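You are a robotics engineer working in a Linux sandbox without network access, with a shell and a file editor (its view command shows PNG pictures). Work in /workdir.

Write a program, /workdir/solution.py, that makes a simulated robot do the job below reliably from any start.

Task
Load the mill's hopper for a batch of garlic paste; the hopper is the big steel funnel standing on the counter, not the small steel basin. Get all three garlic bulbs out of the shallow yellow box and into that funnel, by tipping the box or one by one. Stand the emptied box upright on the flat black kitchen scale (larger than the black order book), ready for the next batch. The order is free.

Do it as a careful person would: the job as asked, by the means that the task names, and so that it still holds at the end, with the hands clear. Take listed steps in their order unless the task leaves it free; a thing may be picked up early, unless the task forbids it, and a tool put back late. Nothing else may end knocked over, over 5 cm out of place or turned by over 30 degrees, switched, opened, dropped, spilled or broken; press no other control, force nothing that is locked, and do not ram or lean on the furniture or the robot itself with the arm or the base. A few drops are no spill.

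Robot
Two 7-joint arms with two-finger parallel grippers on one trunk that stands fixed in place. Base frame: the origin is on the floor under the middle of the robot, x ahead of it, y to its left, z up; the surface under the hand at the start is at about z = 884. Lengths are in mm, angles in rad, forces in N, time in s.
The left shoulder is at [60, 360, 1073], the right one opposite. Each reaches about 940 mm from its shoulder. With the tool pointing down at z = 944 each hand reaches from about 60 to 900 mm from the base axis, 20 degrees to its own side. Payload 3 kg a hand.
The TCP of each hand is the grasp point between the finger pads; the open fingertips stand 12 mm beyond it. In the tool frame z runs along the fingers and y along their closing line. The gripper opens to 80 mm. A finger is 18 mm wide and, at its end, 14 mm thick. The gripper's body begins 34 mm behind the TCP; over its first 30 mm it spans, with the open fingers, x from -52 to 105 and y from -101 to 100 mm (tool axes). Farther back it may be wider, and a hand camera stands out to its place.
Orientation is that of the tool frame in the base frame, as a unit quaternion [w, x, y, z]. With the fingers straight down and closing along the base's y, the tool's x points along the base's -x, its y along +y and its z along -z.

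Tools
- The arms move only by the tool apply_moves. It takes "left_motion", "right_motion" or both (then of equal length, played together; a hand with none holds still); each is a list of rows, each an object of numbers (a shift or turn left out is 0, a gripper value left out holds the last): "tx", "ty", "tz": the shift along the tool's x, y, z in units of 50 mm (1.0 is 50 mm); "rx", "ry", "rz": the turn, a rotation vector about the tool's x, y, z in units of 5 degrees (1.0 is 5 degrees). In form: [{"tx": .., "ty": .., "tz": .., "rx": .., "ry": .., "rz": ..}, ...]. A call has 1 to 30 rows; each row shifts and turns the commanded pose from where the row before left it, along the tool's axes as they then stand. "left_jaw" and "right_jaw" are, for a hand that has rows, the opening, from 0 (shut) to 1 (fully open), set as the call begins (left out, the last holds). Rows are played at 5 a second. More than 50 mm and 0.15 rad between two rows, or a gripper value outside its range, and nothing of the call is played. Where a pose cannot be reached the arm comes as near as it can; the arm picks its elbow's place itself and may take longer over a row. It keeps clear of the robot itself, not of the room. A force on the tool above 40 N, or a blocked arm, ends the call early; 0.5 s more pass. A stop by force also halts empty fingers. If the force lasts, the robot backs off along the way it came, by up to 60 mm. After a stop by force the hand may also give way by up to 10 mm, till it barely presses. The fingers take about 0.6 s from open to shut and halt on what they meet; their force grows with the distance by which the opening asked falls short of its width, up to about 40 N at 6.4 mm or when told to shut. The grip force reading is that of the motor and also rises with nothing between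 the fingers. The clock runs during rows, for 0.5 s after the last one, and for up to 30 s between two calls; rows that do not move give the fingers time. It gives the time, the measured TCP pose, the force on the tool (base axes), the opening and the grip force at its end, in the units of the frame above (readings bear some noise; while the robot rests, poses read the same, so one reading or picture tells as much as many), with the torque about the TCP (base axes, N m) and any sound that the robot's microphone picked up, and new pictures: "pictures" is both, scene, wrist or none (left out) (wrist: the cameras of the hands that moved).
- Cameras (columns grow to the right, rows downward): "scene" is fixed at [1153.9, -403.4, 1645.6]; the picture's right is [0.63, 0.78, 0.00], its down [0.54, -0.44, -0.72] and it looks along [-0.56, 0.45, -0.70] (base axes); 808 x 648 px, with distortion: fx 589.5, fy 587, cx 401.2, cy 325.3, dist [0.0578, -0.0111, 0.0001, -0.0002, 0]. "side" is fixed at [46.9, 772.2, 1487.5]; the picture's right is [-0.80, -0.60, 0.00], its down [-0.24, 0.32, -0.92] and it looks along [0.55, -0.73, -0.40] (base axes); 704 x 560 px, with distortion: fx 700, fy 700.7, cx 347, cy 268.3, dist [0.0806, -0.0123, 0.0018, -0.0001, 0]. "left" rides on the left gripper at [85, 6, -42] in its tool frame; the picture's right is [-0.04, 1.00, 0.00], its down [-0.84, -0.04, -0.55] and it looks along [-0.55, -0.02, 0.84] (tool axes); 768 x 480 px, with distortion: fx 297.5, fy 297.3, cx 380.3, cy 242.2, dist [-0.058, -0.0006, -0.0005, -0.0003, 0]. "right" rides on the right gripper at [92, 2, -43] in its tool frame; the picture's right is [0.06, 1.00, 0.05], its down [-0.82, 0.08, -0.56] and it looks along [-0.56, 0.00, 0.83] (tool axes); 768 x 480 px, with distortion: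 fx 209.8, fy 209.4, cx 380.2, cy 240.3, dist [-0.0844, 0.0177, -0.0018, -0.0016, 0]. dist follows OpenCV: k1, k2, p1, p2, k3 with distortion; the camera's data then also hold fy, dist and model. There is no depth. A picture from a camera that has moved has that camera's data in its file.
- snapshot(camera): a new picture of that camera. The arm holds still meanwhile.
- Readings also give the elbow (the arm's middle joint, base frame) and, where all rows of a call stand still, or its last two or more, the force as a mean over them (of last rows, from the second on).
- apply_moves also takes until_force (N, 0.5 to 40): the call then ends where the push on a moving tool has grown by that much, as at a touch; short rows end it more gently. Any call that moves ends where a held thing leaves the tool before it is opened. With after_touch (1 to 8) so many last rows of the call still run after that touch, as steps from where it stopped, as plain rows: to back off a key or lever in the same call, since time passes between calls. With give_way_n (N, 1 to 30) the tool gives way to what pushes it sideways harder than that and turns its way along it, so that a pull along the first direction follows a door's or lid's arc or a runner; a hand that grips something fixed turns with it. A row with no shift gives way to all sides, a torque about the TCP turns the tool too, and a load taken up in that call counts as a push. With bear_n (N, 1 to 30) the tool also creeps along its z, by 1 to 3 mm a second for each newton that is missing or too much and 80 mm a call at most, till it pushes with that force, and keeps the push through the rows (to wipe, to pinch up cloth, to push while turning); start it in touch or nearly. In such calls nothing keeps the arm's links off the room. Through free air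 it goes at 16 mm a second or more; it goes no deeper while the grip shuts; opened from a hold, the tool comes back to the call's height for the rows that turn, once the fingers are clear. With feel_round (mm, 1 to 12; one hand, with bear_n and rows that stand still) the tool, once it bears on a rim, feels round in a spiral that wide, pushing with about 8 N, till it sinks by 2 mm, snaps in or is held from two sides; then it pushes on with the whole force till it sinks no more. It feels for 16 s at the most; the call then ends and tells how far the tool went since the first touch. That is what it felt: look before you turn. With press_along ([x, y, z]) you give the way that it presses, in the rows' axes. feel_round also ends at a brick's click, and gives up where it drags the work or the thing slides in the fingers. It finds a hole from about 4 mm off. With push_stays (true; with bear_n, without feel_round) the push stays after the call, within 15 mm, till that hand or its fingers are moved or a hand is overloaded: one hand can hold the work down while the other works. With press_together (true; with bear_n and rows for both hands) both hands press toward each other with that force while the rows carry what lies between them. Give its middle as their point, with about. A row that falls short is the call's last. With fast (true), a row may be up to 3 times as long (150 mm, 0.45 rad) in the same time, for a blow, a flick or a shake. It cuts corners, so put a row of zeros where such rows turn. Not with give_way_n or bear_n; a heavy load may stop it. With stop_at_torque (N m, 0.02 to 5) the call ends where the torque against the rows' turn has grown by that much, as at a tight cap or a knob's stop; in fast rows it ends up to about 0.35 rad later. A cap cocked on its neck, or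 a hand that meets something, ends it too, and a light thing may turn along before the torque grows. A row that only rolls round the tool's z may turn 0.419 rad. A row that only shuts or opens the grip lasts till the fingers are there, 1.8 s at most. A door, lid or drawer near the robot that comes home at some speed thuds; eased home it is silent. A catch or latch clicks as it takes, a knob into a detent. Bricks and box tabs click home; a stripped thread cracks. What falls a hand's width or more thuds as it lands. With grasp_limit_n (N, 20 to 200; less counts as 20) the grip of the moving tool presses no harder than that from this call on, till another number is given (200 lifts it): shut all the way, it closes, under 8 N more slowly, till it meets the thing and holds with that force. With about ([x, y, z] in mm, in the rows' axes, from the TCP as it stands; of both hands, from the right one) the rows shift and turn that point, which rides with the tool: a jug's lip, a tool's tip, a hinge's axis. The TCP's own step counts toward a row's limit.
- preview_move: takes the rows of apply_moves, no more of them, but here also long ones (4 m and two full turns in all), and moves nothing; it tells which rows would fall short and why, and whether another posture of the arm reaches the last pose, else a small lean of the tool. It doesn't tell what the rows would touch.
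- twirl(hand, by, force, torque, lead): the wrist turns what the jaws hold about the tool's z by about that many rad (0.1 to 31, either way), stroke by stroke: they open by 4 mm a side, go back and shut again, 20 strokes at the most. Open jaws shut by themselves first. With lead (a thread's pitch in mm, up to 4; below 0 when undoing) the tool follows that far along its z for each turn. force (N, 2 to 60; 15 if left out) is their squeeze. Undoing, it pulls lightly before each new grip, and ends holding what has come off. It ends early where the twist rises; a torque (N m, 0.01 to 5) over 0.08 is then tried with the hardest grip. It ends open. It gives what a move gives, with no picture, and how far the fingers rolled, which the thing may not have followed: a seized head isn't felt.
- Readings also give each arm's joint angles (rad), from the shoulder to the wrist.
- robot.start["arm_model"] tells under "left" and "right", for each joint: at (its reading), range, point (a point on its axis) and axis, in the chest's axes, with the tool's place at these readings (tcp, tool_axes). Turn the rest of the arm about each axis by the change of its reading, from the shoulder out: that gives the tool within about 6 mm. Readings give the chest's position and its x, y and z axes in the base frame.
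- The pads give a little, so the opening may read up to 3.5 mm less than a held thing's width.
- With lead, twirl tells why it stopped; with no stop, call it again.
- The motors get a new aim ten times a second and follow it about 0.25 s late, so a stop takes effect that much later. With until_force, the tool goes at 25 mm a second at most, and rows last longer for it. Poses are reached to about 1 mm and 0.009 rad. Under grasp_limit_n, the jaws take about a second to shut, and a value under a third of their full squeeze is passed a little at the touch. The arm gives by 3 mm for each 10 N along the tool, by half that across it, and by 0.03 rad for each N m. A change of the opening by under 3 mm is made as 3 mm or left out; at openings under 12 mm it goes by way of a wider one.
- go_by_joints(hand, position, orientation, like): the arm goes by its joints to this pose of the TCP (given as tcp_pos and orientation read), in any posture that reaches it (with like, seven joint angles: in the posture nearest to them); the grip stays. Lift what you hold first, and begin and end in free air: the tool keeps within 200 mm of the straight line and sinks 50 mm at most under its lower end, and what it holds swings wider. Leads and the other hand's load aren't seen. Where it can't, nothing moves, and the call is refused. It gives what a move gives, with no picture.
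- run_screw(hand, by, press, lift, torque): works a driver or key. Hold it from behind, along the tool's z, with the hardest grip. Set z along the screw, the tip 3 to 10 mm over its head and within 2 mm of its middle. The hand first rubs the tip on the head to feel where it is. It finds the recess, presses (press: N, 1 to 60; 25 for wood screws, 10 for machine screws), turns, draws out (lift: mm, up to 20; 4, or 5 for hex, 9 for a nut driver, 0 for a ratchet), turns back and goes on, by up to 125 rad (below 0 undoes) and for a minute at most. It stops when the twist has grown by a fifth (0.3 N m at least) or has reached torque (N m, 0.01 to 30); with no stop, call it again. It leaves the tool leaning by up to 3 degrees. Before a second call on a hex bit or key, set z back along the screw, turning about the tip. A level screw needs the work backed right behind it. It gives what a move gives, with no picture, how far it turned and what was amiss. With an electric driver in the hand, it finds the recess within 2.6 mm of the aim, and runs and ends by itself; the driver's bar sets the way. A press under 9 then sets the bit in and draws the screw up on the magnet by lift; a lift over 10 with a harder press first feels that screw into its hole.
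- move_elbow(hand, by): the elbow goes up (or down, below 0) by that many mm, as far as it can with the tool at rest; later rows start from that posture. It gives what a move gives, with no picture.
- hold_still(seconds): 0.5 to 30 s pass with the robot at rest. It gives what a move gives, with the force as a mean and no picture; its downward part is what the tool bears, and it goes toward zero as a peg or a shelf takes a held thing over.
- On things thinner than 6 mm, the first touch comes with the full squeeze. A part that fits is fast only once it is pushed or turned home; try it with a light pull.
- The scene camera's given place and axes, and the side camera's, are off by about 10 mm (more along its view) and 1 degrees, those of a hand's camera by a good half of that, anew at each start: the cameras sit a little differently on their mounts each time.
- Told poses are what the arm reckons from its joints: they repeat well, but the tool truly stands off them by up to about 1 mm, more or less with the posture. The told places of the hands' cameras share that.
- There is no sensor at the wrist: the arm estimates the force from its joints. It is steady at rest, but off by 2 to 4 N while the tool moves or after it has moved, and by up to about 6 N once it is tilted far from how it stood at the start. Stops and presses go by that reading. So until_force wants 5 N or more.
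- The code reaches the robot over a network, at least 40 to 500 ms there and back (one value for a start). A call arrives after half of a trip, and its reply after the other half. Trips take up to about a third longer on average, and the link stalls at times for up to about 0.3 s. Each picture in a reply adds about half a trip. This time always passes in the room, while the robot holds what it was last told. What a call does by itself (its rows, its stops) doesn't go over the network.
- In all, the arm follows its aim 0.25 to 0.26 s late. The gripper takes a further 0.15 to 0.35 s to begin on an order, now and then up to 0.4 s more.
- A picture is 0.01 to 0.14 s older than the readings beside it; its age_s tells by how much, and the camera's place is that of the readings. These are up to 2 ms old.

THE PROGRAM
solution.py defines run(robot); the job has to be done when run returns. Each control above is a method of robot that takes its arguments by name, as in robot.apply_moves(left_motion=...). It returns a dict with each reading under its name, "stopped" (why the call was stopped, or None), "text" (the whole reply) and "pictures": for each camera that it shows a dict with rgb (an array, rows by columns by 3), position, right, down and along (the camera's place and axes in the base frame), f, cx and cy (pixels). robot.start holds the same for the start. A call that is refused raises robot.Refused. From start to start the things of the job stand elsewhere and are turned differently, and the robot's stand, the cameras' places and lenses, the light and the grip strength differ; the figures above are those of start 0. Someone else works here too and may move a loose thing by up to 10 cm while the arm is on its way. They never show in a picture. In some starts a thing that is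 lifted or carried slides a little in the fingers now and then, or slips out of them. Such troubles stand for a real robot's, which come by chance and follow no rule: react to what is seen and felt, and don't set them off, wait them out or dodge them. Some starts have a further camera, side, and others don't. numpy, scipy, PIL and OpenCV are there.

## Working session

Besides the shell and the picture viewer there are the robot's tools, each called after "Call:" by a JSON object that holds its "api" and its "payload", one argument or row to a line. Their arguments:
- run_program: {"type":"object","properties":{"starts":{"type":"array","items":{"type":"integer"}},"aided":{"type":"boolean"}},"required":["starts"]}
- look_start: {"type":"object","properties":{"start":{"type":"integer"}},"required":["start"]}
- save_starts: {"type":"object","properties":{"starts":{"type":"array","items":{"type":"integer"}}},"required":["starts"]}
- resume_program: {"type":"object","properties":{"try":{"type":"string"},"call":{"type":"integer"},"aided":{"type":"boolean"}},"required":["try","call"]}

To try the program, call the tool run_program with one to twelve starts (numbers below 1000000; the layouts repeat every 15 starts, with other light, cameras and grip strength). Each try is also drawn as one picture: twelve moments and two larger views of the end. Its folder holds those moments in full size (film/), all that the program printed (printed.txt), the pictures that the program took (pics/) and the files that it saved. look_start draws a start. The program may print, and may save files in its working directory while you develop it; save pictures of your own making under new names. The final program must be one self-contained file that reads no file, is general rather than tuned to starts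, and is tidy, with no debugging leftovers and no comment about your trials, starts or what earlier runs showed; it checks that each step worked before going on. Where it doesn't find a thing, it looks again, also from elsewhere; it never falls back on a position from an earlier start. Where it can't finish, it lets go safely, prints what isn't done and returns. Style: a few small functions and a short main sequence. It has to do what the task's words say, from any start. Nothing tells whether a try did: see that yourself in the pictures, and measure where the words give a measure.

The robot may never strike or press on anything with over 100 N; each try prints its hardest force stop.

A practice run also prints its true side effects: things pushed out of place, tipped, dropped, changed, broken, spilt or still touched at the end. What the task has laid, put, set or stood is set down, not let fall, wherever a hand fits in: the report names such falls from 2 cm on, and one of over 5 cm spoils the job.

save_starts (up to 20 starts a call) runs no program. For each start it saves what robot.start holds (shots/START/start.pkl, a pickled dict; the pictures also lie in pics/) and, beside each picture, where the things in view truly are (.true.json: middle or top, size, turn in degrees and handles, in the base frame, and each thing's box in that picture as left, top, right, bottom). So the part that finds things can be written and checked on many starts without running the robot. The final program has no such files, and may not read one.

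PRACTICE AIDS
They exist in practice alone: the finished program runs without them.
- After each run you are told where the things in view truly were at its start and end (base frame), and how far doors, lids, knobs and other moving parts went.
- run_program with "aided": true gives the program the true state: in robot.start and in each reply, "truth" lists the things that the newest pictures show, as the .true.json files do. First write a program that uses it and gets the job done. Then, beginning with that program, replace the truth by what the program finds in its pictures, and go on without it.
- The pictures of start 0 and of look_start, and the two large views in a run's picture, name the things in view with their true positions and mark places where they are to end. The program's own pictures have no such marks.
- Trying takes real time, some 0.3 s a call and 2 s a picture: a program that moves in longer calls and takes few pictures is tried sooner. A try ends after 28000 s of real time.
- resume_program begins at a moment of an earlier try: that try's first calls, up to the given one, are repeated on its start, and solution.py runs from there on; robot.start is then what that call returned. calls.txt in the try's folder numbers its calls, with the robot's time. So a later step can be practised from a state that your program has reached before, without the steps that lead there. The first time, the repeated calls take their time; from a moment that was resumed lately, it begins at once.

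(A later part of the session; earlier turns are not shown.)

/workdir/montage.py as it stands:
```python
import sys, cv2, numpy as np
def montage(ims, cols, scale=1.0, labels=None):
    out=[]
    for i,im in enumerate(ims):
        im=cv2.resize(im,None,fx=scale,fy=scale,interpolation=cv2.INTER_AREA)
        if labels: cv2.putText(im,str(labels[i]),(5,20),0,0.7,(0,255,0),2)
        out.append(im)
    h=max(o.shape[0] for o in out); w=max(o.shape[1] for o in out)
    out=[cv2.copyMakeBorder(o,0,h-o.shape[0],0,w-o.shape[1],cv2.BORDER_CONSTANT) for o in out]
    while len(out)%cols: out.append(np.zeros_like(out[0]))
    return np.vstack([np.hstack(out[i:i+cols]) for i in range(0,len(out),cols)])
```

View /workdir/v/scene0.png

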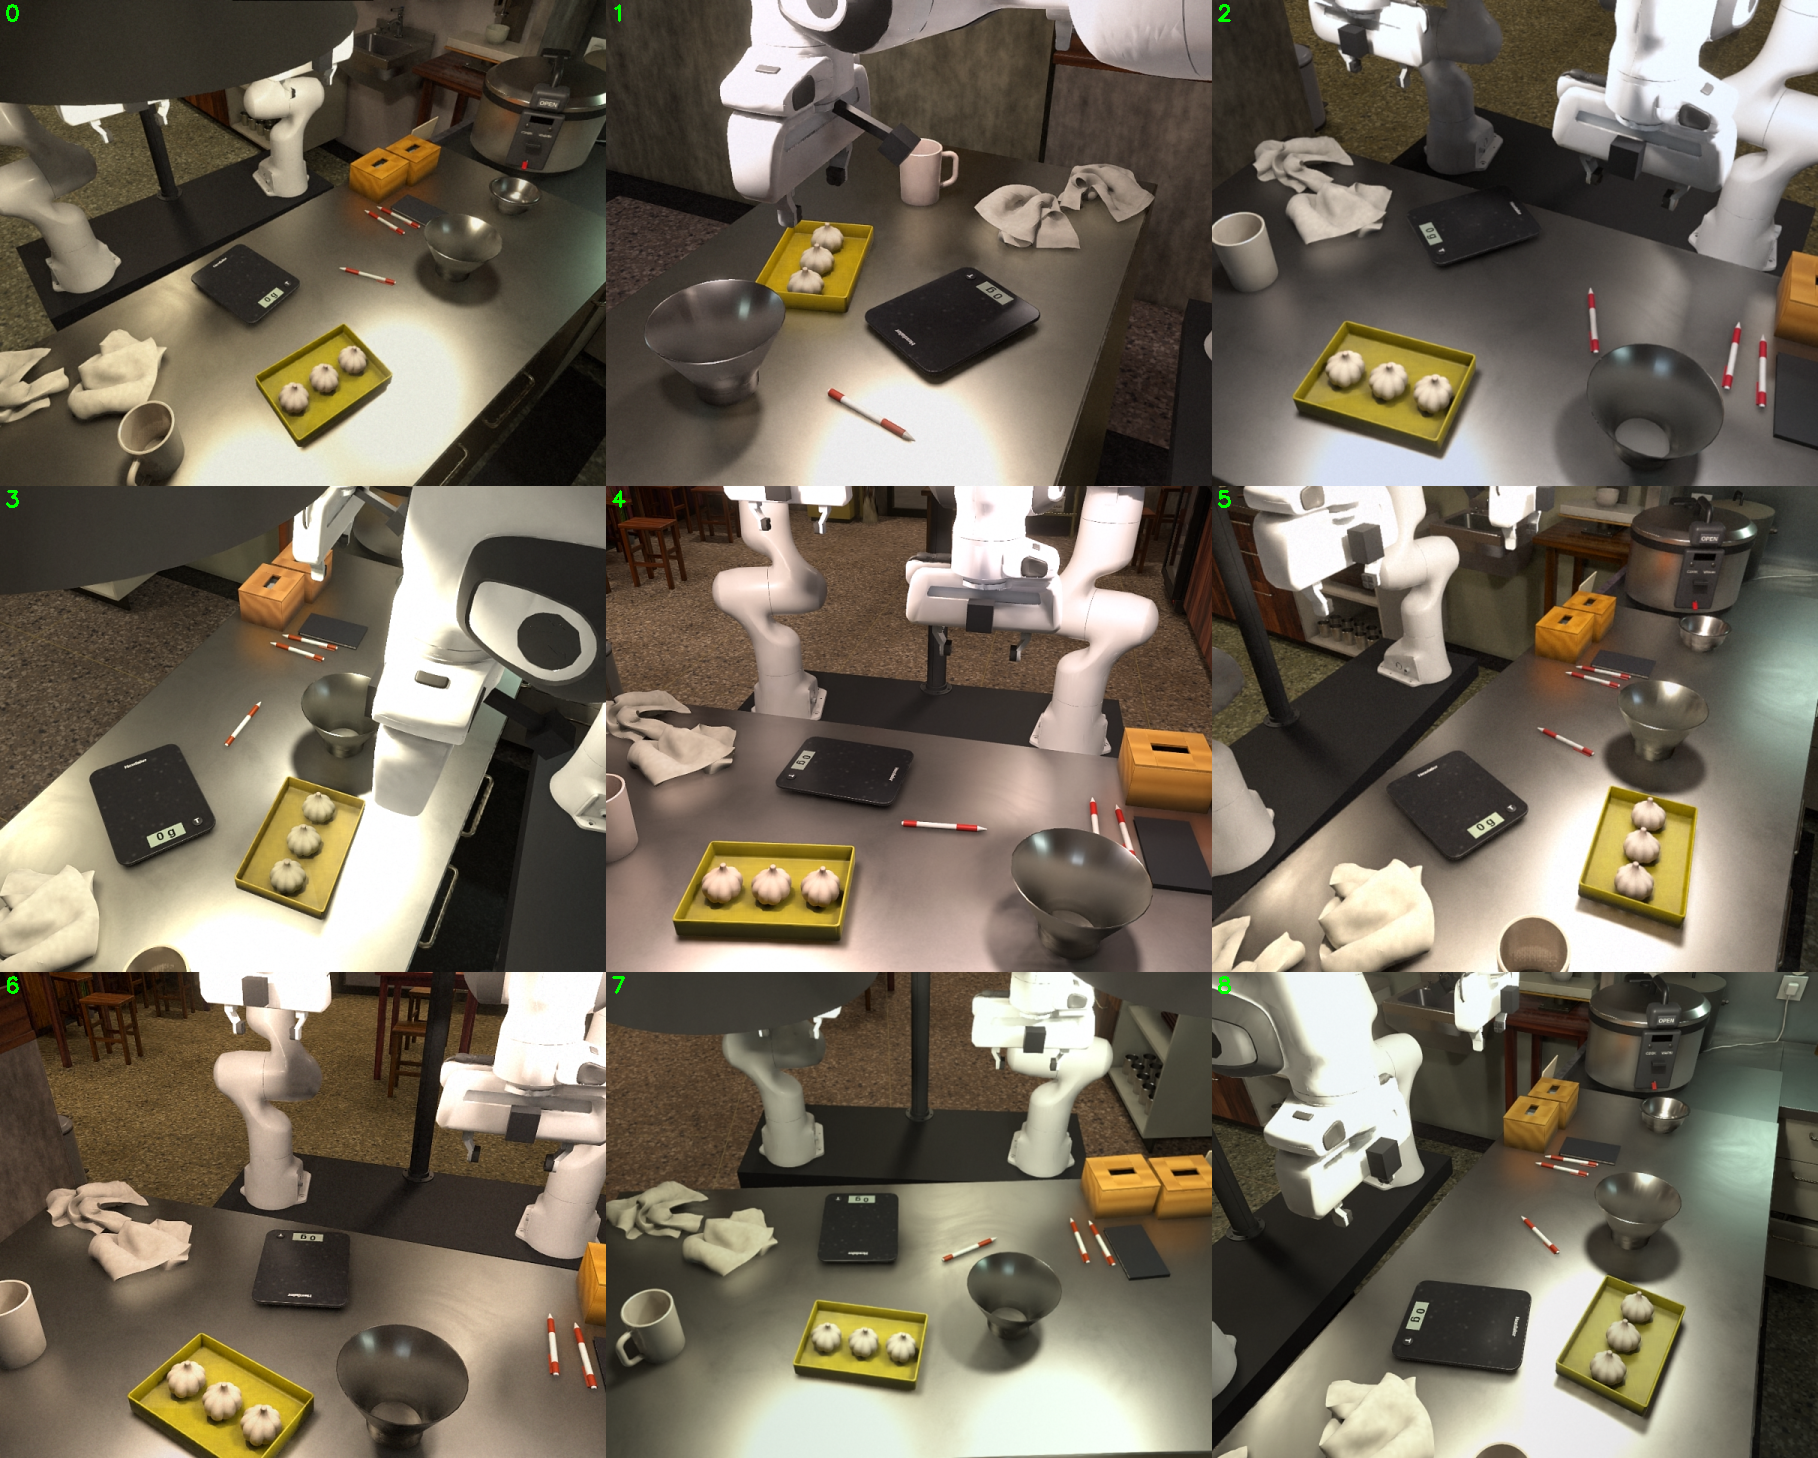

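View /workdir/v/scene1.png

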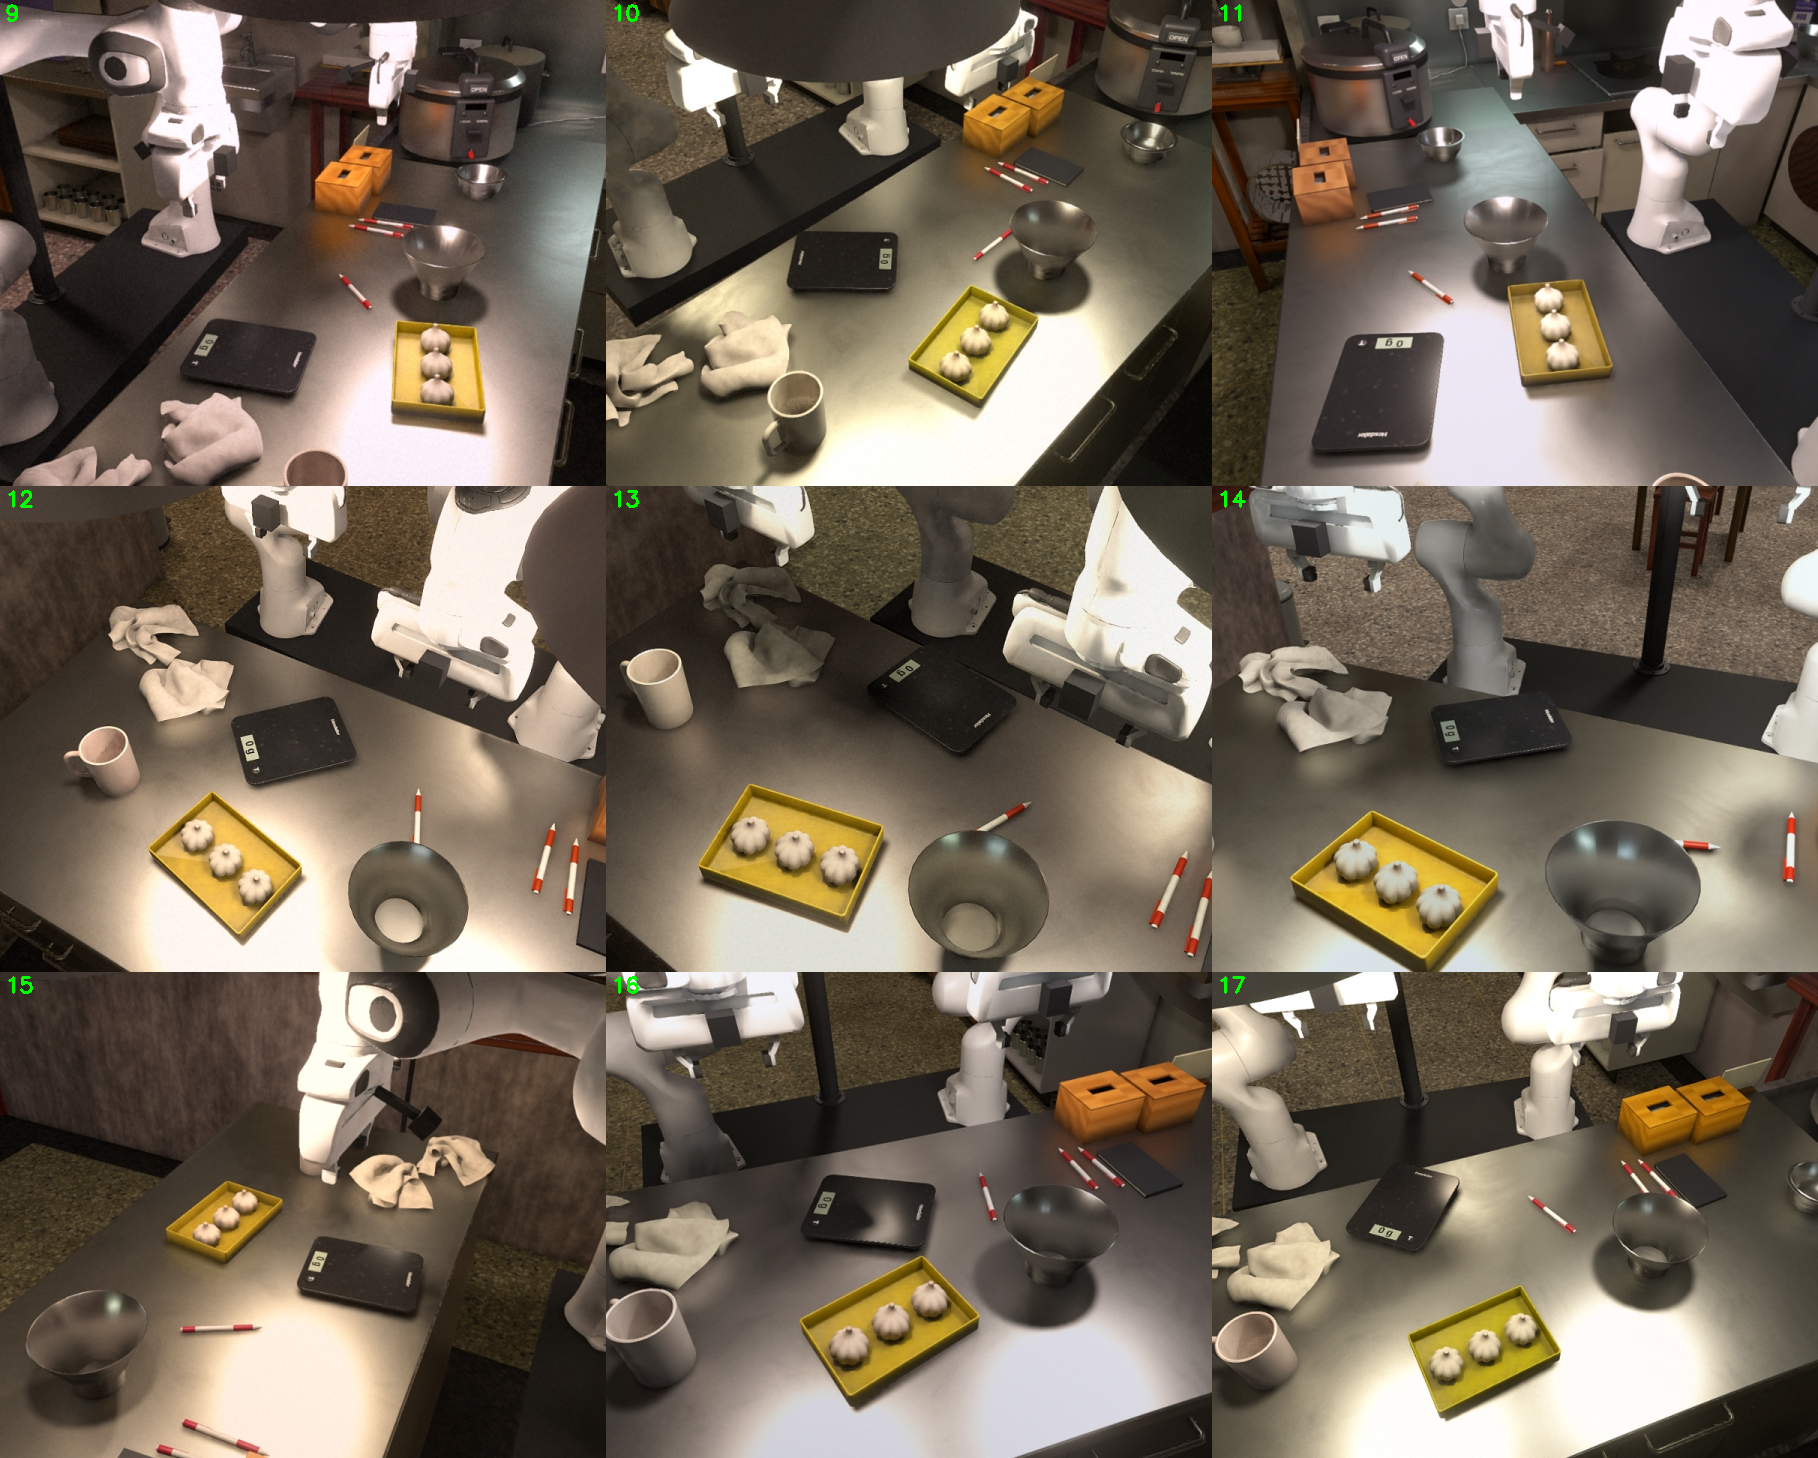

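```bash
cd /workdir; cat > tr.py <<'E'
import json,glob,pickle,sys
def truth(i):
    T={}
    for f in sorted(glob.glob(f'shots/{i}/pics/*.true.json')):
        for t in json.load(open(f))['things']:
            T[(t['name'],tuple(t['centre']))]=t
    return list(T.values())
if __name__=='__main__':
  for i in range(int(sys.argv[1]),int(sys.argv[2])):
    s=pickle.load(open(f'shots/{i}/start.pkl','rb'))
    print(i,'L',s['left_tcp_pos'],'R',s['right_tcp_pos'],[(c,p['f'],p['rgb'].shape[:2],p['position'].round().tolist()) for c,p in s['pictures'].items()])
    for t in sorted(truth(i),key=lambda t:t['name']):
        print('   ',t['name'],t['centre'],t.get('size'),t.get('yaw'),t.get('tilt'),t.get('foot_top_z'))
E
python3 tr.py 0 20
```

```text
0 L [466.8, 131.7, 1303.7] R [433.9, -219.2, 1314.2] [('scene', 589.5, (648, 808), [1154.0, -403.0, 1646.0]), ('right', 209.8, (480, 768), [341.0, -217.0, 1359.0]), ('left', 297.5, (480, 768), [382.0, 137.0, 1347.0]), ('side', 700.0, (560, 704), [47.0, 772.0, 1488.0])]
    garlic bulb [811.0, -181.0, 914.0] [56.0, 56.0, 51.0] -93.0 0 [888.0, 940.0]
    garlic bulb [819.0, -41.0, 914.0] [56.0, 56.0, 51.0] -93.0 0 [888.0, 940.0]
    garlic bulb [815.0, -111.0, 914.0] [56.0, 56.0, 51.0] -93.0 0 [888.0, 940.0]
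    kitchen scale [499.0, -88.0, 893.0] [170.0, 220.0, 18.0] 101.0 0 [884.0, 902.0]
    kitchen scale tare button [574.0, -18.0, 903.0] None None None None
    mill hopper [775.0, 333.0, 940.0] [170.0, 162.0, 111.0] -166.0 0 [884.0, 996.0]
    yellow food box [815.0, -111.0, 900.0] [150.0, 220.0, 31.0] -3.0 0 [884.0, 915.0]
1 L [572.0, 178.8, 1210.1] R [411.1, -256.7, 1281.6] [('scene', 900.6, (648, 808), [256.0, 702.0, 1527.0]), ('right', 249.5, (480, 768), [324.0, -256.0, 1326.0]), ('left', 325.4, (480, 768), [491.0, 175.0, 1253.0]), ('side', 602.2, (560, 704), [912.0, -759.0, 1327.0])]
    ballpoint pen [533.0, 148.0, 889.0] [140.0, 13.0, 10.0] -14.0 0 [884.0, 894.0]
    ballpoint pen [522.0, 351.0, 889.0] [140.0, 13.0, 10.0] 0.0 0 [884.0, 894.0]
    ballpoint pen [534.0, 395.0, 889.0] [140.0, 13.0, 10.0] 5.0 0 [884.0, 894.0]
    dish cloth [465.0, -401.0, 902.0] None None None None
    garlic bulb [774.0, -183.0, 914.0] [56.0, 56.0, 51.0] -76.0 0 [888.0, 939.0]
    garlic bulb [739.0, -48.0, 914.0] [56.0, 56.0, 51.0] -76.0 0 [888.0, 939.0]
    garlic bulb [756.0, -116.0, 914.0] [56.0, 56.0, 51.0] -76.0 0 [888.0, 939.0]
    kitchen scale [501.0, -70.0, 893.0] [170.0, 220.0, 18.0] -30.0 0 [884.0, 902.0]
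    kitchen scale tare button [507.0, -172.0, 903.0] None None None None
    mill hopper [734.0, 168.0, 940.0] [170.0, 162.0, 111.0] -101.0 0 [884.0, 995.0]
    order book [567.0, 461.0, 888.0] [85.0, 150.0, 8.0] -87.0 0 [884.0, 892.0]
    order book cover [567.0, 461.0, 893.0] None None None None
    tissue box [397.0, 471.0, 928.0] [130.0, 115.0, 88.0] -88.0 0 [884.0, 972.0]
    yellow food box [756.0, -116.0, 899.0] [150.0, 220.0, 31.0] 14.0 0 [884.0, 915.0]
2 L [580.8, 265.0, 1220.9] R [490.3, -185.7, 1212.4] [('scene', 824.8, (648, 808), [1162.0, 432.0, 1655.0]), ('right', 264.5, (480, 768), [402.0, -192.0, 1261.0]), ('left', 244.5, (480, 768), [493.0, 265.0, 1265.0]), ('side', 745.1, (560, 704), [429.0, 988.0, 1392.0])]
    ballpoint pen [510.0, 217.0, 887.0] [140.0, 13.0, 10.0] 28.0 0 [882.0, 892.0]
    ballpoint pen [467.0, 434.0, 887.0] [140.0, 13.0, 10.0] 7.0 0 [882.0, 892.0]
    ballpoint pen [473.0, 480.0, 887.0] [140.0, 13.0, 10.0] 12.0 0 [882.0, 892.0]
    dish cloth [507.0, -319.0, 900.0] None None None None
    dish cloth [436.0, -503.0, 899.0] None None None None
    garlic bulb [793.0, -58.0, 912.0] [56.0, 56.0, 51.0] -78.0 0 [886.0, 938.0]
    garlic bulb [765.0, 79.0, 912.0] [56.0, 56.0, 51.0] -78.0 0 [886.0, 938.0]
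    garlic bulb [779.0, 10.0, 912.0] [56.0, 56.0, 51.0] -78.0 0 [886.0, 938.0]
    kitchen scale [409.0, -77.0, 891.0] [170.0, 220.0, 18.0] 56.0 0 [882.0, 900.0]
    kitchen scale tare button [511.0, -80.0, 901.0] None None None None
    mill hopper [678.0, 366.0, 938.0] [170.0, 162.0, 111.0] 172.0 0 [882.0, 994.0]
    mug [705.0, -351.0, 938.0] [121.0, 82.0, 112.0] -110.0 0 [882.0, 994.0]
    order book [497.0, 549.0, 886.0] [85.0, 150.0, 8.0] -80.0 0 [882.0, 890.0]
    order book cover [497.0, 549.0, 891.0] None None None None
    yellow food box [779.0, 10.0, 898.0] [150.0, 220.0, 31.0] 12.0 0 [882.0, 913.0]
3 L [372.5, 172.0, 1301.8] R [586.1, -167.5, 1281.9] [('scene', 720.0, (648, 808), [342.0, 515.0, 1682.0]), ('right', 185.7, (480, 768), [499.0, -167.0, 1330.0]), ('left', 284.9, (480, 768), [282.0, 177.0, 1347.0]), ('side', 609.2, (560, 704), [1269.0, -496.0, 1242.0])]
    ballpoint pen [752.0, -150.0, 881.0] [140.0, 13.0, 10.0] 86.0 0 [876.0, 886.0]
    garlic bulb [528.0, 137.0, 906.0] [56.0, 56.0, 51.0] 91.0 0 [880.0, 932.0]
    garlic bulb [530.0, -3.0, 906.0] [56.0, 56.0, 51.0] 91.0 0 [880.0, 932.0]
    garlic bulb [529.0, 67.0, 906.0] [56.0, 56.0, 51.0] 91.0 0 [880.0, 932.0]
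    kitchen scale [813.0, 91.0, 885.0] [170.0, 220.0, 18.0] -129.0 0 [876.0, 894.0]
    mill hopper [546.0, -182.0, 932.0] [170.0, 162.0, 111.0] 92.0 0 [876.0, 988.0]
    yellow food box [529.0, 67.0, 892.0] [150.0, 220.0, 31.0] -179.0 0 [876.0, 907.0]
4 L [573.1, 169.3, 1206.3] R [376.9, -164.3, 1307.7] [('scene', 810.4, (648, 808), [1339.0, 232.0, 1547.0]), ('right', 223.3, (480, 768), [283.0, -163.0, 1355.0]), ('left', 260.3, (480, 768), [487.0, 174.0, 1254.0]), ('side', 574.8, (560, 704), [1142.0, -563.0, 1309.0])]
    ballpoint pen [572.0, 130.0, 885.0] [140.0, 13.0, 10.0] -84.0 0 [880.0, 890.0]
    ballpoint pen [515.0, 370.0, 885.0] [140.0, 13.0, 10.0] 1.0 0 [880.0, 890.0]
    ballpoint pen [527.0, 415.0, 885.0] [140.0, 13.0, 10.0] 6.0 0 [880.0, 890.0]
    garlic bulb [774.0, -159.0, 909.0] [56.0, 56.0, 51.0] -82.0 0 [884.0, 935.0]
    garlic bulb [754.0, -20.0, 909.0] [56.0, 56.0, 51.0] -82.0 0 [884.0, 935.0]
    garlic bulb [764.0, -89.0, 909.0] [56.0, 56.0, 51.0] -82.0 0 [884.0, 935.0]
    kitchen scale [463.0, -68.0, 889.0] [170.0, 220.0, 18.0] -3.0 0 [880.0, 898.0]
    kitchen scale tare button [513.0, -157.0, 899.0] None None None None
    mill hopper [745.0, 324.0, 935.0] [170.0, 162.0, 111.0] -91.0 0 [880.0, 991.0]
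    order book [558.0, 481.0, 884.0] [85.0, 150.0, 8.0] -86.0 0 [880.0, 888.0]
    order book cover [558.0, 481.0, 888.0] None None None None
    yellow food box [764.0, -89.0, 895.0] [150.0, 220.0, 31.0] 8.0 0 [880.0, 911.0]
5 L [476.9, 89.9, 1268.8] R [393.7, -284.2, 1286.3] [('scene', 675.8, (648, 808), [838.0, -781.0, 1547.0]), ('right', 206.9, (480, 768), [302.0, -283.0, 1331.0]), ('left', 223.7, (480, 768), [386.0, 91.0, 1317.0]), ('side', 754.8, (560, 704), [-13.0, -668.0, 1354.0])]
    ballpoint pen [601.0, 27.0, 882.0] [140.0, 13.0, 10.0] -16.0 0 [877.0, 887.0]
    ballpoint pen [586.0, 284.0, 882.0] [140.0, 13.0, 10.0] -5.0 0 [877.0, 887.0]
    dish cloth [474.0, -461.0, 896.0] None None None None
    garlic bulb [807.0, -267.0, 907.0] [56.0, 56.0, 51.0] -88.0 0 [881.0, 933.0]
    garlic bulb [801.0, -127.0, 907.0] [56.0, 56.0, 51.0] -88.0 0 [881.0, 933.0]
    garlic bulb [804.0, -197.0, 907.0] [56.0, 56.0, 51.0] -88.0 0 [881.0, 933.0]
    kitchen scale [480.0, -214.0, 886.0] [170.0, 220.0, 18.0] 64.0 0 [877.0, 895.0]
    kitchen scale tare button [581.0, -203.0, 896.0] None None None None
    mill hopper [773.0, 82.0, 933.0] [170.0, 162.0, 111.0] -88.0 0 [877.0, 989.0]
    yellow food box [804.0, -197.0, 893.0] [150.0, 220.0, 31.0] 2.0 0 [877.0, 908.0]
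6 L [603.4, 178.9, 1214.2] R [435.7, -213.7, 1297.8] [('scene', 777.8, (648, 808), [1332.0, 122.0, 1572.0]), ('right', 188.1, (480, 768), [346.0, -219.0, 1342.0]), ('left', 220.1, (480, 768), [521.0, 184.0, 1259.0]), ('side', 767.6, (560, 704), [1161.0, -1040.0, 1589.0])]
    ballpoint pen [564.0, 301.0, 877.0] [140.0, 13.0, 10.0] 1.0 0 [872.0, 882.0]
    ballpoint pen [654.0, 63.0, 877.0] [140.0, 13.0, 10.0] -51.0 0 [872.0, 882.0]
    ballpoint pen [575.0, 346.0, 877.0] [140.0, 13.0, 10.0] 6.0 0 [872.0, 882.0]
    garlic bulb [812.0, -221.0, 902.0] [56.0, 56.0, 51.0] -108.0 0 [876.0, 928.0]
    garlic bulb [855.0, -88.0, 902.0] [56.0, 56.0, 51.0] -108.0 0 [876.0, 928.0]
    garlic bulb [834.0, -154.0, 902.0] [56.0, 56.0, 51.0] -108.0 0 [876.0, 928.0]
    kitchen scale [500.0, -135.0, 881.0] [170.0, 220.0, 18.0] -78.0 0 [872.0, 890.0]
    kitchen scale tare button [428.0, -207.0, 892.0] None None None None
    mill hopper [788.0, 87.0, 928.0] [170.0, 162.0, 111.0] -84.0 0 [872.0, 984.0]
    order book [605.0, 412.0, 876.0] [85.0, 150.0, 8.0] -86.0 0 [872.0, 880.0]
    order book cover [605.0, 412.0, 881.0] None None None None
    tissue box [435.0, 417.0, 916.0] [130.0, 115.0, 88.0] -87.0 0 [872.0, 960.0]
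    yellow food box [834.0, -154.0, 888.0] [150.0, 220.0, 31.0] -18.0 0 [872.0, 903.0]
7 L [521.9, 225.1, 1305.4] R [434.8, -214.7, 1306.9] [('scene', 856.9, (648, 808), [1561.0, 89.0, 1872.0]), ('right', 251.5, (480, 768), [348.0, -213.0, 1351.0]), ('left', 206.7, (480, 768), [436.0, 225.0, 1352.0]), ('side', 720.2, (560, 704), [108.0, -687.0, 1254.0])]
    ballpoint pen [564.0, 149.0, 881.0] [140.0, 13.0, 10.0] -57.0 0 [876.0, 886.0]
    garlic bulb [827.0, -118.0, 906.0] [56.0, 56.0, 51.0] -96.0 0 [880.0, 931.0]
    garlic bulb [841.0, 22.0, 906.0] [56.0, 56.0, 51.0] -96.0 0 [880.0, 931.0]
    garlic bulb [834.0, -48.0, 906.0] [56.0, 56.0, 51.0] -96.0 0 [880.0, 931.0]
    kitchen scale [518.0, -95.0, 885.0] [170.0, 220.0, 18.0] -86.0 0 [876.0, 894.0]
    kitchen scale tare button [437.0, -156.0, 895.0] None None None None
    mill hopper [758.0, 223.0, 932.0] [170.0, 162.0, 111.0] -74.0 0 [876.0, 987.0]
    yellow food box [834.0, -48.0, 892.0] [150.0, 220.0, 31.0] -6.0 0 [876.0, 907.0]
8 L [447.3, 190.2, 1263.1] R [461.1, -248.2, 1209.6] [('scene', 659.4, (648, 808), [822.0, -649.0, 1602.0]), ('right', 247.3, (480, 768), [368.0, -250.0, 1257.0]), ('left', 267.2, (480, 768), [364.0, 184.0, 1306.0]), ('side', 741.0, (560, 704), [178.0, 688.0, 1347.0])]
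    ballpoint pen [584.0, 104.0, 880.0] [140.0, 13.0, 10.0] -36.0 0 [875.0, 885.0]
    ballpoint pen [557.0, 357.0, 880.0] [140.0, 13.0, 10.0] -1.0 0 [875.0, 885.0]
    dish cloth [494.0, -394.0, 893.0] None None None None
    garlic bulb [796.0, -172.0, 905.0] [56.0, 56.0, 51.0] -99.0 0 [879.0, 930.0]
    garlic bulb [818.0, -34.0, 905.0] [56.0, 56.0, 51.0] -99.0 0 [879.0, 930.0]
    garlic bulb [807.0, -103.0, 905.0] [56.0, 56.0, 51.0] -99.0 0 [879.0, 930.0]
    kitchen scale [541.0, -169.0, 884.0] [170.0, 220.0, 18.0] -77.0 0 [875.0, 893.0]
    kitchen scale tare button [470.0, -242.0, 894.0] None None None None
    mill hopper [767.0, 172.0, 931.0] [170.0, 162.0, 111.0] -101.0 0 [875.0, 986.0]
    mug [728.0, -434.0, 931.0] [121.0, 82.0, 112.0] -52.0 0 [875.0, 987.0]
    yellow food box [807.0, -103.0, 890.0] [150.0, 220.0, 31.0] -9.0 0 [875.0, 906.0]
9 L [634.7, 212.9, 1238.8] R [454.9, -251.4, 1234.8] [('scene', 874.1, (648, 808), [921.0, -1078.0, 1690.0]), ('right', 273.0, (480, 768), [365.0, -248.0, 1283.0]), ('left', 262.9, (480, 768), [542.0, 212.0, 1285.0]), ('side', 729.9, (560, 704), [-2.0, -646.0, 1321.0])]
    ballpoint pen [594.0, 323.0, 892.0] [140.0, 13.0, 10.0] -3.0 0 [887.0, 897.0]
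    ballpoint pen [608.0, 367.0, 892.0] [140.0, 13.0, 10.0] 2.0 0 [887.0, 897.0]
    ballpoint pen [618.0, 55.0, 892.0] [140.0, 13.0, 10.0] -45.0 0 [887.0, 897.0]
    dish cloth [505.0, -426.0, 905.0] None None None None
    garlic bulb [840.0, -212.0, 916.0] [56.0, 56.0, 51.0] -79.0 0 [891.0, 942.0]
    garlic bulb [813.0, -75.0, 916.0] [56.0, 56.0, 51.0] -79.0 0 [891.0, 942.0]
    garlic bulb [827.0, -143.0, 916.0] [56.0, 56.0, 51.0] -79.0 0 [891.0, 942.0]
    kitchen scale [498.0, -216.0, 896.0] [170.0, 220.0, 18.0] -85.0 0 [887.0, 905.0]
    kitchen scale tare button [417.0, -279.0, 906.0] None None None None
    mill hopper [785.0, 125.0, 942.0] [170.0, 162.0, 111.0] -90.0 0 [887.0, 998.0]
    order book [643.0, 431.0, 891.0] [85.0, 150.0, 8.0] -90.0 0 [887.0, 895.0]
    order book cover [643.0, 431.0, 895.0] None None None None
    tissue box [474.0, 448.0, 931.0] [130.0, 115.0, 88.0] -91.0 0 [887.0, 975.0]
    yellow food box [827.0, -143.0, 902.0] [150.0, 220.0, 31.0] 11.0 0 [887.0, 918.0]
10 L [601.1, 153.9, 1209.8] R [475.5, -278.4, 1303.2] [('scene', 865.4, (648, 808), [1302.0, -691.0, 1833.0]), ('right', 223.2, (480, 768), [386.0, -281.0, 1346.0]), ('left', 279.1, (480, 768), [508.0, 156.0, 1256.0]), ('side', 752.5, (560, 704), [952.0, -1100.0, 1544.0])]
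    ballpoint pen [670.0, 140.0, 880.0] [140.0, 13.0, 10.0] -88.0 0 [875.0, 885.0]
    ballpoint pen [541.0, 334.0, 880.0] [140.0, 13.0, 10.0] 5.0 0 [875.0, 885.0]
    ballpoint pen [548.0, 380.0, 880.0] [140.0, 13.0, 10.0] 10.0 0 [875.0, 885.0]
    dish cloth [554.0, -420.0, 893.0] None None None None
    garlic bulb [845.0, -167.0, 905.0] [56.0, 56.0, 51.0] -78.0 0 [879.0, 930.0]
    garlic bulb [815.0, -30.0, 905.0] [56.0, 56.0, 51.0] -78.0 0 [879.0, 930.0]
    garlic bulb [830.0, -98.0, 905.0] [56.0, 56.0, 51.0] -78.0 0 [879.0, 930.0]
    kitchen scale [495.0, -134.0, 884.0] [170.0, 220.0, 18.0] 136.0 0 [875.0, 893.0]
    kitchen scale tare button [516.0, -34.0, 894.0] None None None None
    mill hopper [787.0, 166.0, 931.0] [170.0, 162.0, 111.0] -78.0 0 [875.0, 987.0]
    order book [575.0, 447.0, 879.0] [85.0, 150.0, 8.0] -82.0 0 [875.0, 883.0]
    order book cover [575.0, 447.0, 884.0] None None None None
    yellow food box [830.0, -98.0, 891.0] [150.0, 220.0, 31.0] 12.0 0 [875.0, 906.0]
11 L [309.6, 130.0, 1300.7] R [500.9, -155.6, 1273.1] [('scene', 680.1, (648, 808), [664.0, 694.0, 1564.0]), ('right', 221.3, (480, 768), [408.0, -152.0, 1320.0]), ('left', 345.1, (480, 768), [219.0, 131.0, 1349.0]), ('side', 775.3, (560, 704), [1349.0, 771.0, 1530.0])]
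    ballpoint pen [684.0, -100.0, 892.0] [140.0, 13.0, 10.0] 124.0 0 [887.0, 897.0]
    garlic bulb [478.0, 148.0, 917.0] [56.0, 56.0, 51.0] 84.0 0 [891.0, 943.0]
    garlic bulb [465.0, 8.0, 917.0] [56.0, 56.0, 51.0] 84.0 0 [891.0, 943.0]
    garlic bulb [472.0, 78.0, 917.0] [56.0, 56.0, 51.0] 84.0 0 [891.0, 943.0]
    kitchen scale [770.0, 134.0, 896.0] [170.0, 220.0, 18.0] -11.0 0 [887.0, 905.0]
    mill hopper [515.0, -150.0, 943.0] [170.0, 162.0, 111.0] 91.0 0 [887.0, 999.0]
    yellow food box [472.0, 78.0, 903.0] [150.0, 220.0, 31.0] 174.0 0 [887.0, 918.0]
12 L [478.8, 204.6, 1212.3] R [396.4, -106.8, 1277.2] [('scene', 763.5, (648, 808), [1009.0, 349.0, 1779.0]), ('right', 218.2, (480, 768), [310.0, -105.0, 1326.0]), ('left', 215.8, (480, 768), [391.0, 205.0, 1256.0]), ('side', 586.5, (560, 704), [927.0, -600.0, 1444.0])]
    ballpoint pen [497.0, 235.0, 881.0] [140.0, 13.0, 10.0] 25.0 0 [876.0, 886.0]
    ballpoint pen [436.0, 438.0, 881.0] [140.0, 13.0, 10.0] 7.0 0 [876.0, 886.0]
    ballpoint pen [442.0, 483.0, 881.0] [140.0, 13.0, 10.0] 12.0 0 [876.0, 886.0]
    dish cloth [481.0, -315.0, 894.0] None None None None
    garlic bulb [739.0, -68.0, 906.0] [56.0, 56.0, 51.0] -97.0 0 [880.0, 932.0]
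    garlic bulb [756.0, 71.0, 906.0] [56.0, 56.0, 51.0] -97.0 0 [880.0, 932.0]
    garlic bulb [747.0, 1.0, 906.0] [56.0, 56.0, 51.0] -97.0 0 [880.0, 932.0]
    kitchen scale [473.0, -50.0, 885.0] [170.0, 220.0, 18.0] 50.0 0 [876.0, 894.0]
    kitchen scale tare button [574.0, -63.0, 895.0] None None None None
    mill hopper [669.0, 290.0, 932.0] [170.0, 162.0, 111.0] -90.0 0 [876.0, 988.0]
    yellow food box [747.0, 1.0, 892.0] [150.0, 220.0, 31.0] -7.0 0 [876.0, 907.0]
13 L [598.3, 154.0, 1209.7] R [597.6, -339.6, 1227.6] [('scene', 887.5, (648, 808), [1102.0, 269.0, 1725.0]), ('right', 211.8, (480, 768), [507.0, -342.0, 1271.0]), ('left', 224.3, (480, 768), [508.0, 153.0, 1256.0]), ('side', 742.6, (560, 704), [-0.0, -749.0, 1333.0])]
    ballpoint pen [571.0, 69.0, 892.0] [140.0, 13.0, 10.0] -20.0 0 [887.0, 897.0]
    ballpoint pen [516.0, 316.0, 892.0] [140.0, 13.0, 10.0] 3.0 0 [887.0, 897.0]
    ballpoint pen [525.0, 361.0, 892.0] [140.0, 13.0, 10.0] 8.0 0 [887.0, 897.0]
    dish cloth [501.0, -437.0, 906.0] None None None None
    garlic bulb [812.0, -199.0, 917.0] [56.0, 56.0, 51.0] -73.0 0 [891.0, 943.0]
    garlic bulb [772.0, -65.0, 917.0] [56.0, 56.0, 51.0] -73.0 0 [891.0, 943.0]
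    garlic bulb [792.0, -132.0, 917.0] [56.0, 56.0, 51.0] -73.0 0 [891.0, 943.0]
    kitchen scale [408.0, -138.0, 896.0] [170.0, 220.0, 18.0] -6.0 0 [887.0, 905.0]
    kitchen scale tare button [454.0, -230.0, 907.0] None None None None
    mill hopper [734.0, 129.0, 943.0] [170.0, 162.0, 111.0] -108.0 0 [887.0, 999.0]
    mug [718.0, -509.0, 944.0] [121.0, 82.0, 112.0] -78.0 0 [887.0, 1000.0]
    order book [554.0, 428.0, 891.0] [85.0, 150.0, 8.0] -84.0 0 [887.0, 895.0]
    order book cover [554.0, 428.0, 896.0] None None None None
    yellow food box [792.0, -132.0, 903.0] [150.0, 220.0, 31.0] 17.0 0 [887.0, 918.0]
14 L [461.8, 148.2, 1320.5] R [578.1, -324.2, 1223.0] [('scene', 874.1, (648, 808), [1266.0, 159.0, 1566.0]), ('right', 217.6, (480, 768), [488.0, -328.0, 1270.0]), ('left', 227.0, (480, 768), [378.0, 149.0, 1367.0]), ('side', 752.5, (560, 704), [783.0, 732.0, 1454.0])]
    ballpoint pen [575.0, 138.0, 893.0] [140.0, 13.0, 10.0] -78.0 0 [888.0, 898.0]
    dish cloth [470.0, -457.0, 906.0] None None None None
    garlic bulb [758.0, -246.0, 918.0] [56.0, 56.0, 51.0] -103.0 0 [892.0, 943.0]
    garlic bulb [791.0, -110.0, 918.0] [56.0, 56.0, 51.0] -103.0 0 [892.0, 943.0]
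    garlic bulb [775.0, -178.0, 918.0] [56.0, 56.0, 51.0] -103.0 0 [892.0, 943.0]
    kitchen scale [401.0, -178.0, 897.0] [170.0, 220.0, 18.0] 33.0 0 [888.0, 906.0]
    kitchen scale tare button [494.0, -220.0, 907.0] None None None None
    mill hopper [749.0, 101.0, 944.0] [170.0, 162.0, 111.0] -88.0 0 [888.0, 999.0]
    mug [797.0, -499.0, 944.0] [121.0, 82.0, 112.0] -129.0 0 [888.0, 1000.0]
    yellow food box [775.0, -178.0, 904.0] [150.0, 220.0, 31.0] -13.0 0 [888.0, 919.0]
15 L [464.8, 139.7, 1277.7] R [529.1, -201.7, 1252.2] [('scene', 822.0, (648, 808), [234.0, 776.0, 1654.0]), ('right', 223.6, (480, 768), [446.0, -202.0, 1296.0]), ('left', 211.5, (480, 768), [379.0, 139.0, 1326.0]), ('side', 588.0, (560, 704), [1346.0, -272.0, 1482.0])]
    ballpoint pen [662.0, 155.0, 889.0] [140.0, 13.0, 10.0] 30.0 0 [884.0, 894.0]
    ballpoint pen [542.0, 336.0, 889.0] [140.0, 13.0, 10.0] 4.0 0 [884.0, 894.0]
    dish cloth [547.0, -418.0, 903.0] None None None None
    garlic bulb [811.0, -181.0, 914.0] [56.0, 56.0, 51.0] -93.0 0 [888.0, 940.0]
    garlic bulb [819.0, -41.0, 914.0] [56.0, 56.0, 51.0] -93.0 0 [888.0, 940.0]
    garlic bulb [815.0, -111.0, 914.0] [56.0, 56.0, 51.0] -93.0 0 [888.0, 940.0]
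    kitchen scale [499.0, -88.0, 893.0] [170.0, 220.0, 18.0] 101.0 0 [884.0, 902.0]
    kitchen scale tare button [574.0, -18.0, 903.0] None None None None
    mill hopper [775.0, 333.0, 940.0] [170.0, 162.0, 111.0] -166.0 0 [884.0, 996.0]
    mug [761.0, -429.0, 940.0] [121.0, 82.0, 112.0] -46.0 0 [884.0, 997.0]
    yellow food box [815.0, -111.0, 900.0] [150.0, 220.0, 31.0] -3.0 0 [884.0, 915.0]
16 L [574.8, 177.0, 1219.9] R [503.8, -237.7, 1216.6] [('scene', 743.4, (648, 808), [1252.0, -246.0, 1577.0]), ('right', 248.9, (480, 768), [419.0, -234.0, 1262.0]), ('left', 242.9, (480, 768), [489.0, 180.0, 1268.0]), ('side', 628.1, (560, 704), [707.0, -784.0, 1433.0])]
    ballpoint pen [533.0, 148.0, 889.0] [140.0, 13.0, 10.0] -14.0 0 [884.0, 894.0]
    ballpoint pen [522.0, 351.0, 889.0] [140.0, 13.0, 10.0] 0.0 0 [884.0, 894.0]
    ballpoint pen [534.0, 396.0, 889.0] [140.0, 13.0, 10.0] 5.0 0 [884.0, 894.0]
    dish cloth [465.0, -401.0, 902.0] None None None None
    garlic bulb [774.0, -183.0, 914.0] [56.0, 56.0, 51.0] -76.0 0 [888.0, 939.0]
    garlic bulb [739.0, -47.0, 914.0] [56.0, 56.0, 51.0] -76.0 0 [888.0, 939.0]
    garlic bulb [756.0, -115.0, 914.0] [56.0, 56.0, 51.0] -76.0 0 [888.0, 939.0]
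    kitchen scale [502.0, -69.0, 893.0] [170.0, 220.0, 18.0] -30.0 0 [884.0, 902.0]
    kitchen scale tare button [507.0, -171.0, 903.0] None None None None
    mill hopper [734.0, 168.0, 940.0] [170.0, 162.0, 111.0] -101.0 0 [884.0, 995.0]
    mug [680.0, -433.0, 940.0] [121.0, 82.0, 112.0] -145.0 0 [884.0, 996.0]
    order book [567.0, 461.0, 888.0] [85.0, 150.0, 8.0] -87.0 0 [884.0, 892.0]
    order book cover [567.0, 461.0, 893.0] None None None None
    yellow food box [756.0, -115.0, 899.0] [150.0, 220.0, 31.0] 14.0 0 [884.0, 915.0]
17 L [498.3, 298.3, 1244.5] R [395.3, -110.9, 1292.7] [('scene', 679.7, (648, 808), [1179.0, -34.0, 1699.0]), ('right', 176.6, (480, 768), [304.0, -112.0, 1337.0]), ('left', 267.0, (480, 768), [410.0, 303.0, 1287.0]), ('side', 568.2, (560, 704), [305.0, -762.0, 1235.0])]
    ballpoint pen [510.0, 217.0, 887.0] [140.0, 13.0, 10.0] 28.0 0 [882.0, 892.0]
    ballpoint pen [467.0, 434.0, 887.0] [140.0, 13.0, 10.0] 7.0 0 [882.0, 892.0]
    ballpoint pen [473.0, 480.0, 887.0] [140.0, 13.0, 10.0] 12.0 0 [882.0, 892.0]
    garlic bulb [793.0, -58.0, 912.0] [56.0, 56.0, 51.0] -78.0 0 [886.0, 938.0]
    garlic bulb [765.0, 79.0, 912.0] [56.0, 56.0, 51.0] -78.0 0 [886.0, 938.0]
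    garlic bulb [779.0, 10.0, 912.0] [56.0, 56.0, 51.0] -78.0 0 [886.0, 938.0]
    kitchen scale [409.0, -77.0, 891.0] [170.0, 220.0, 18.0] 56.0 0 [882.0, 900.0]
    kitchen scale tare button [511.0, -80.0, 901.0] None None None None
    mill hopper [678.0, 366.0, 938.0] [170.0, 162.0, 111.0] 172.0 0 [882.0, 994.0]
    order book [497.0, 549.0, 886.0] [85.0, 150.0, 8.0] -80.0 0 [882.0, 890.0]
    order book cover [497.0, 549.0, 891.0] None None None None
    tissue box [327.0, 537.0, 926.0] [130.0, 115.0, 88.0] -81.0 0 [882.0, 970.0]
    yellow food box [779.0, 10.0, 898.0] [150.0, 220.0, 31.0] 12.0 0 [882.0, 913.0]
18 L [557.1, 321.7, 1199.3] R [437.8, -209.8, 1298.0] [('scene', 693.8, (648, 808), [1218.0, -413.0, 1498.0]), ('right', 299.5, (480, 768), [346.0, -209.0, 1343.0]), ('left', 207.7, (480, 768), [466.0, 316.0, 1247.0]), ('side', 599.6, (560, 704), [1367.0, 162.0, 1442.0])]
    dish cloth [842.0, 342.0, 895.0] None None None None
    garlic bulb [528.0, 137.0, 906.0] [56.0, 56.0, 51.0] 91.0 0 [880.0, 932.0]
    garlic bulb [530.0, -3.0, 906.0] [56.0, 56.0, 51.0] 91.0 0 [880.0, 932.0]
    garlic bulb [529.0, 67.0, 906.0] [56.0, 56.0, 51.0] 91.0 0 [880.0, 932.0]
    kitchen scale [813.0, 91.0, 885.0] [170.0, 220.0, 18.0] -129.0 0 [876.0, 894.0]
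    kitchen scale tare button [712.0, 102.0, 895.0] None None None None
    mill hopper [546.0, -182.0, 932.0] [170.0, 162.0, 111.0] 92.0 0 [876.0, 988.0]
    mug [616.0, 378.0, 932.0] [121.0, 82.0, 112.0] 41.0 0 [876.0, 989.0]
    yellow food box [529.0, 67.0, 892.0] [150.0, 220.0, 31.0] -179.0 0 [876.0, 907.0]
19 L [592.6, 171.9, 1244.3] R [428.8, -227.0, 1277.7] [('scene', 816.5, (648, 808), [1211.0, 178.0, 1720.0]), ('right', 343.8, (480, 768), [346.0, -230.0, 1320.0]), ('left', 240.3, (480, 768), [501.0, 173.0, 1292.0]), ('side', 775.3, (560, 704), [459.0, 944.0, 1430.0])]
    ballpoint pen [572.0, 131.0, 885.0] [140.0, 13.0, 10.0] -84.0 0 [880.0, 890.0]
    ballpoint pen [515.0, 371.0, 885.0] [140.0, 13.0, 10.0] 1.0 0 [880.0, 890.0]
    ballpoint pen [526.0, 415.0, 885.0] [140.0, 13.0, 10.0] 6.0 0 [880.0, 890.0]
    dish cloth [471.0, -382.0, 898.0] None None None None
    garlic bulb [774.0, -158.0, 909.0] [56.0, 56.0, 51.0] -82.0 0 [884.0, 935.0]
    garlic bulb [754.0, -20.0, 909.0] [56.0, 56.0, 51.0] -82.0 0 [884.0, 935.0]
    garlic bulb [764.0, -89.0, 909.0] [56.0, 56.0, 51.0] -82.0 0 [884.0, 935.0]
    kitchen scale [463.0, -67.0, 889.0] [170.0, 220.0, 18.0] -3.0 0 [880.0, 898.0]
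    kitchen scale tare button [513.0, -156.0, 899.0] None None None None
    mill hopper [745.0, 324.0, 935.0] [170.0, 162.0, 111.0] -91.0 0 [880.0, 991.0]
    yellow food box [764.0, -89.0, 895.0] [150.0, 220.0, 31.0] 8.0 0 [880.0, 911.0]
```

```bash
cd /workdir; python3 -c "
from montage import *
r=[1,2,3,6,11,13]
ims=[];l=[]
for i in r:
    for c in ['right','left']:
        ims.append(cv2.imread(f'shots/{i}/pics/000_{c}.png')); l.append(f'{i}{c}')
cv2.imwrite('v/w0.png',montage(ims,3,0.85,l))
r=range(1,10)
cv2.imwrite('v/side0.png',montage([cv2.imread(f'shots/{i}/pics/000_side.png') for i in r],3,0.85,list(r)))
"
```

```text
(no output)
```

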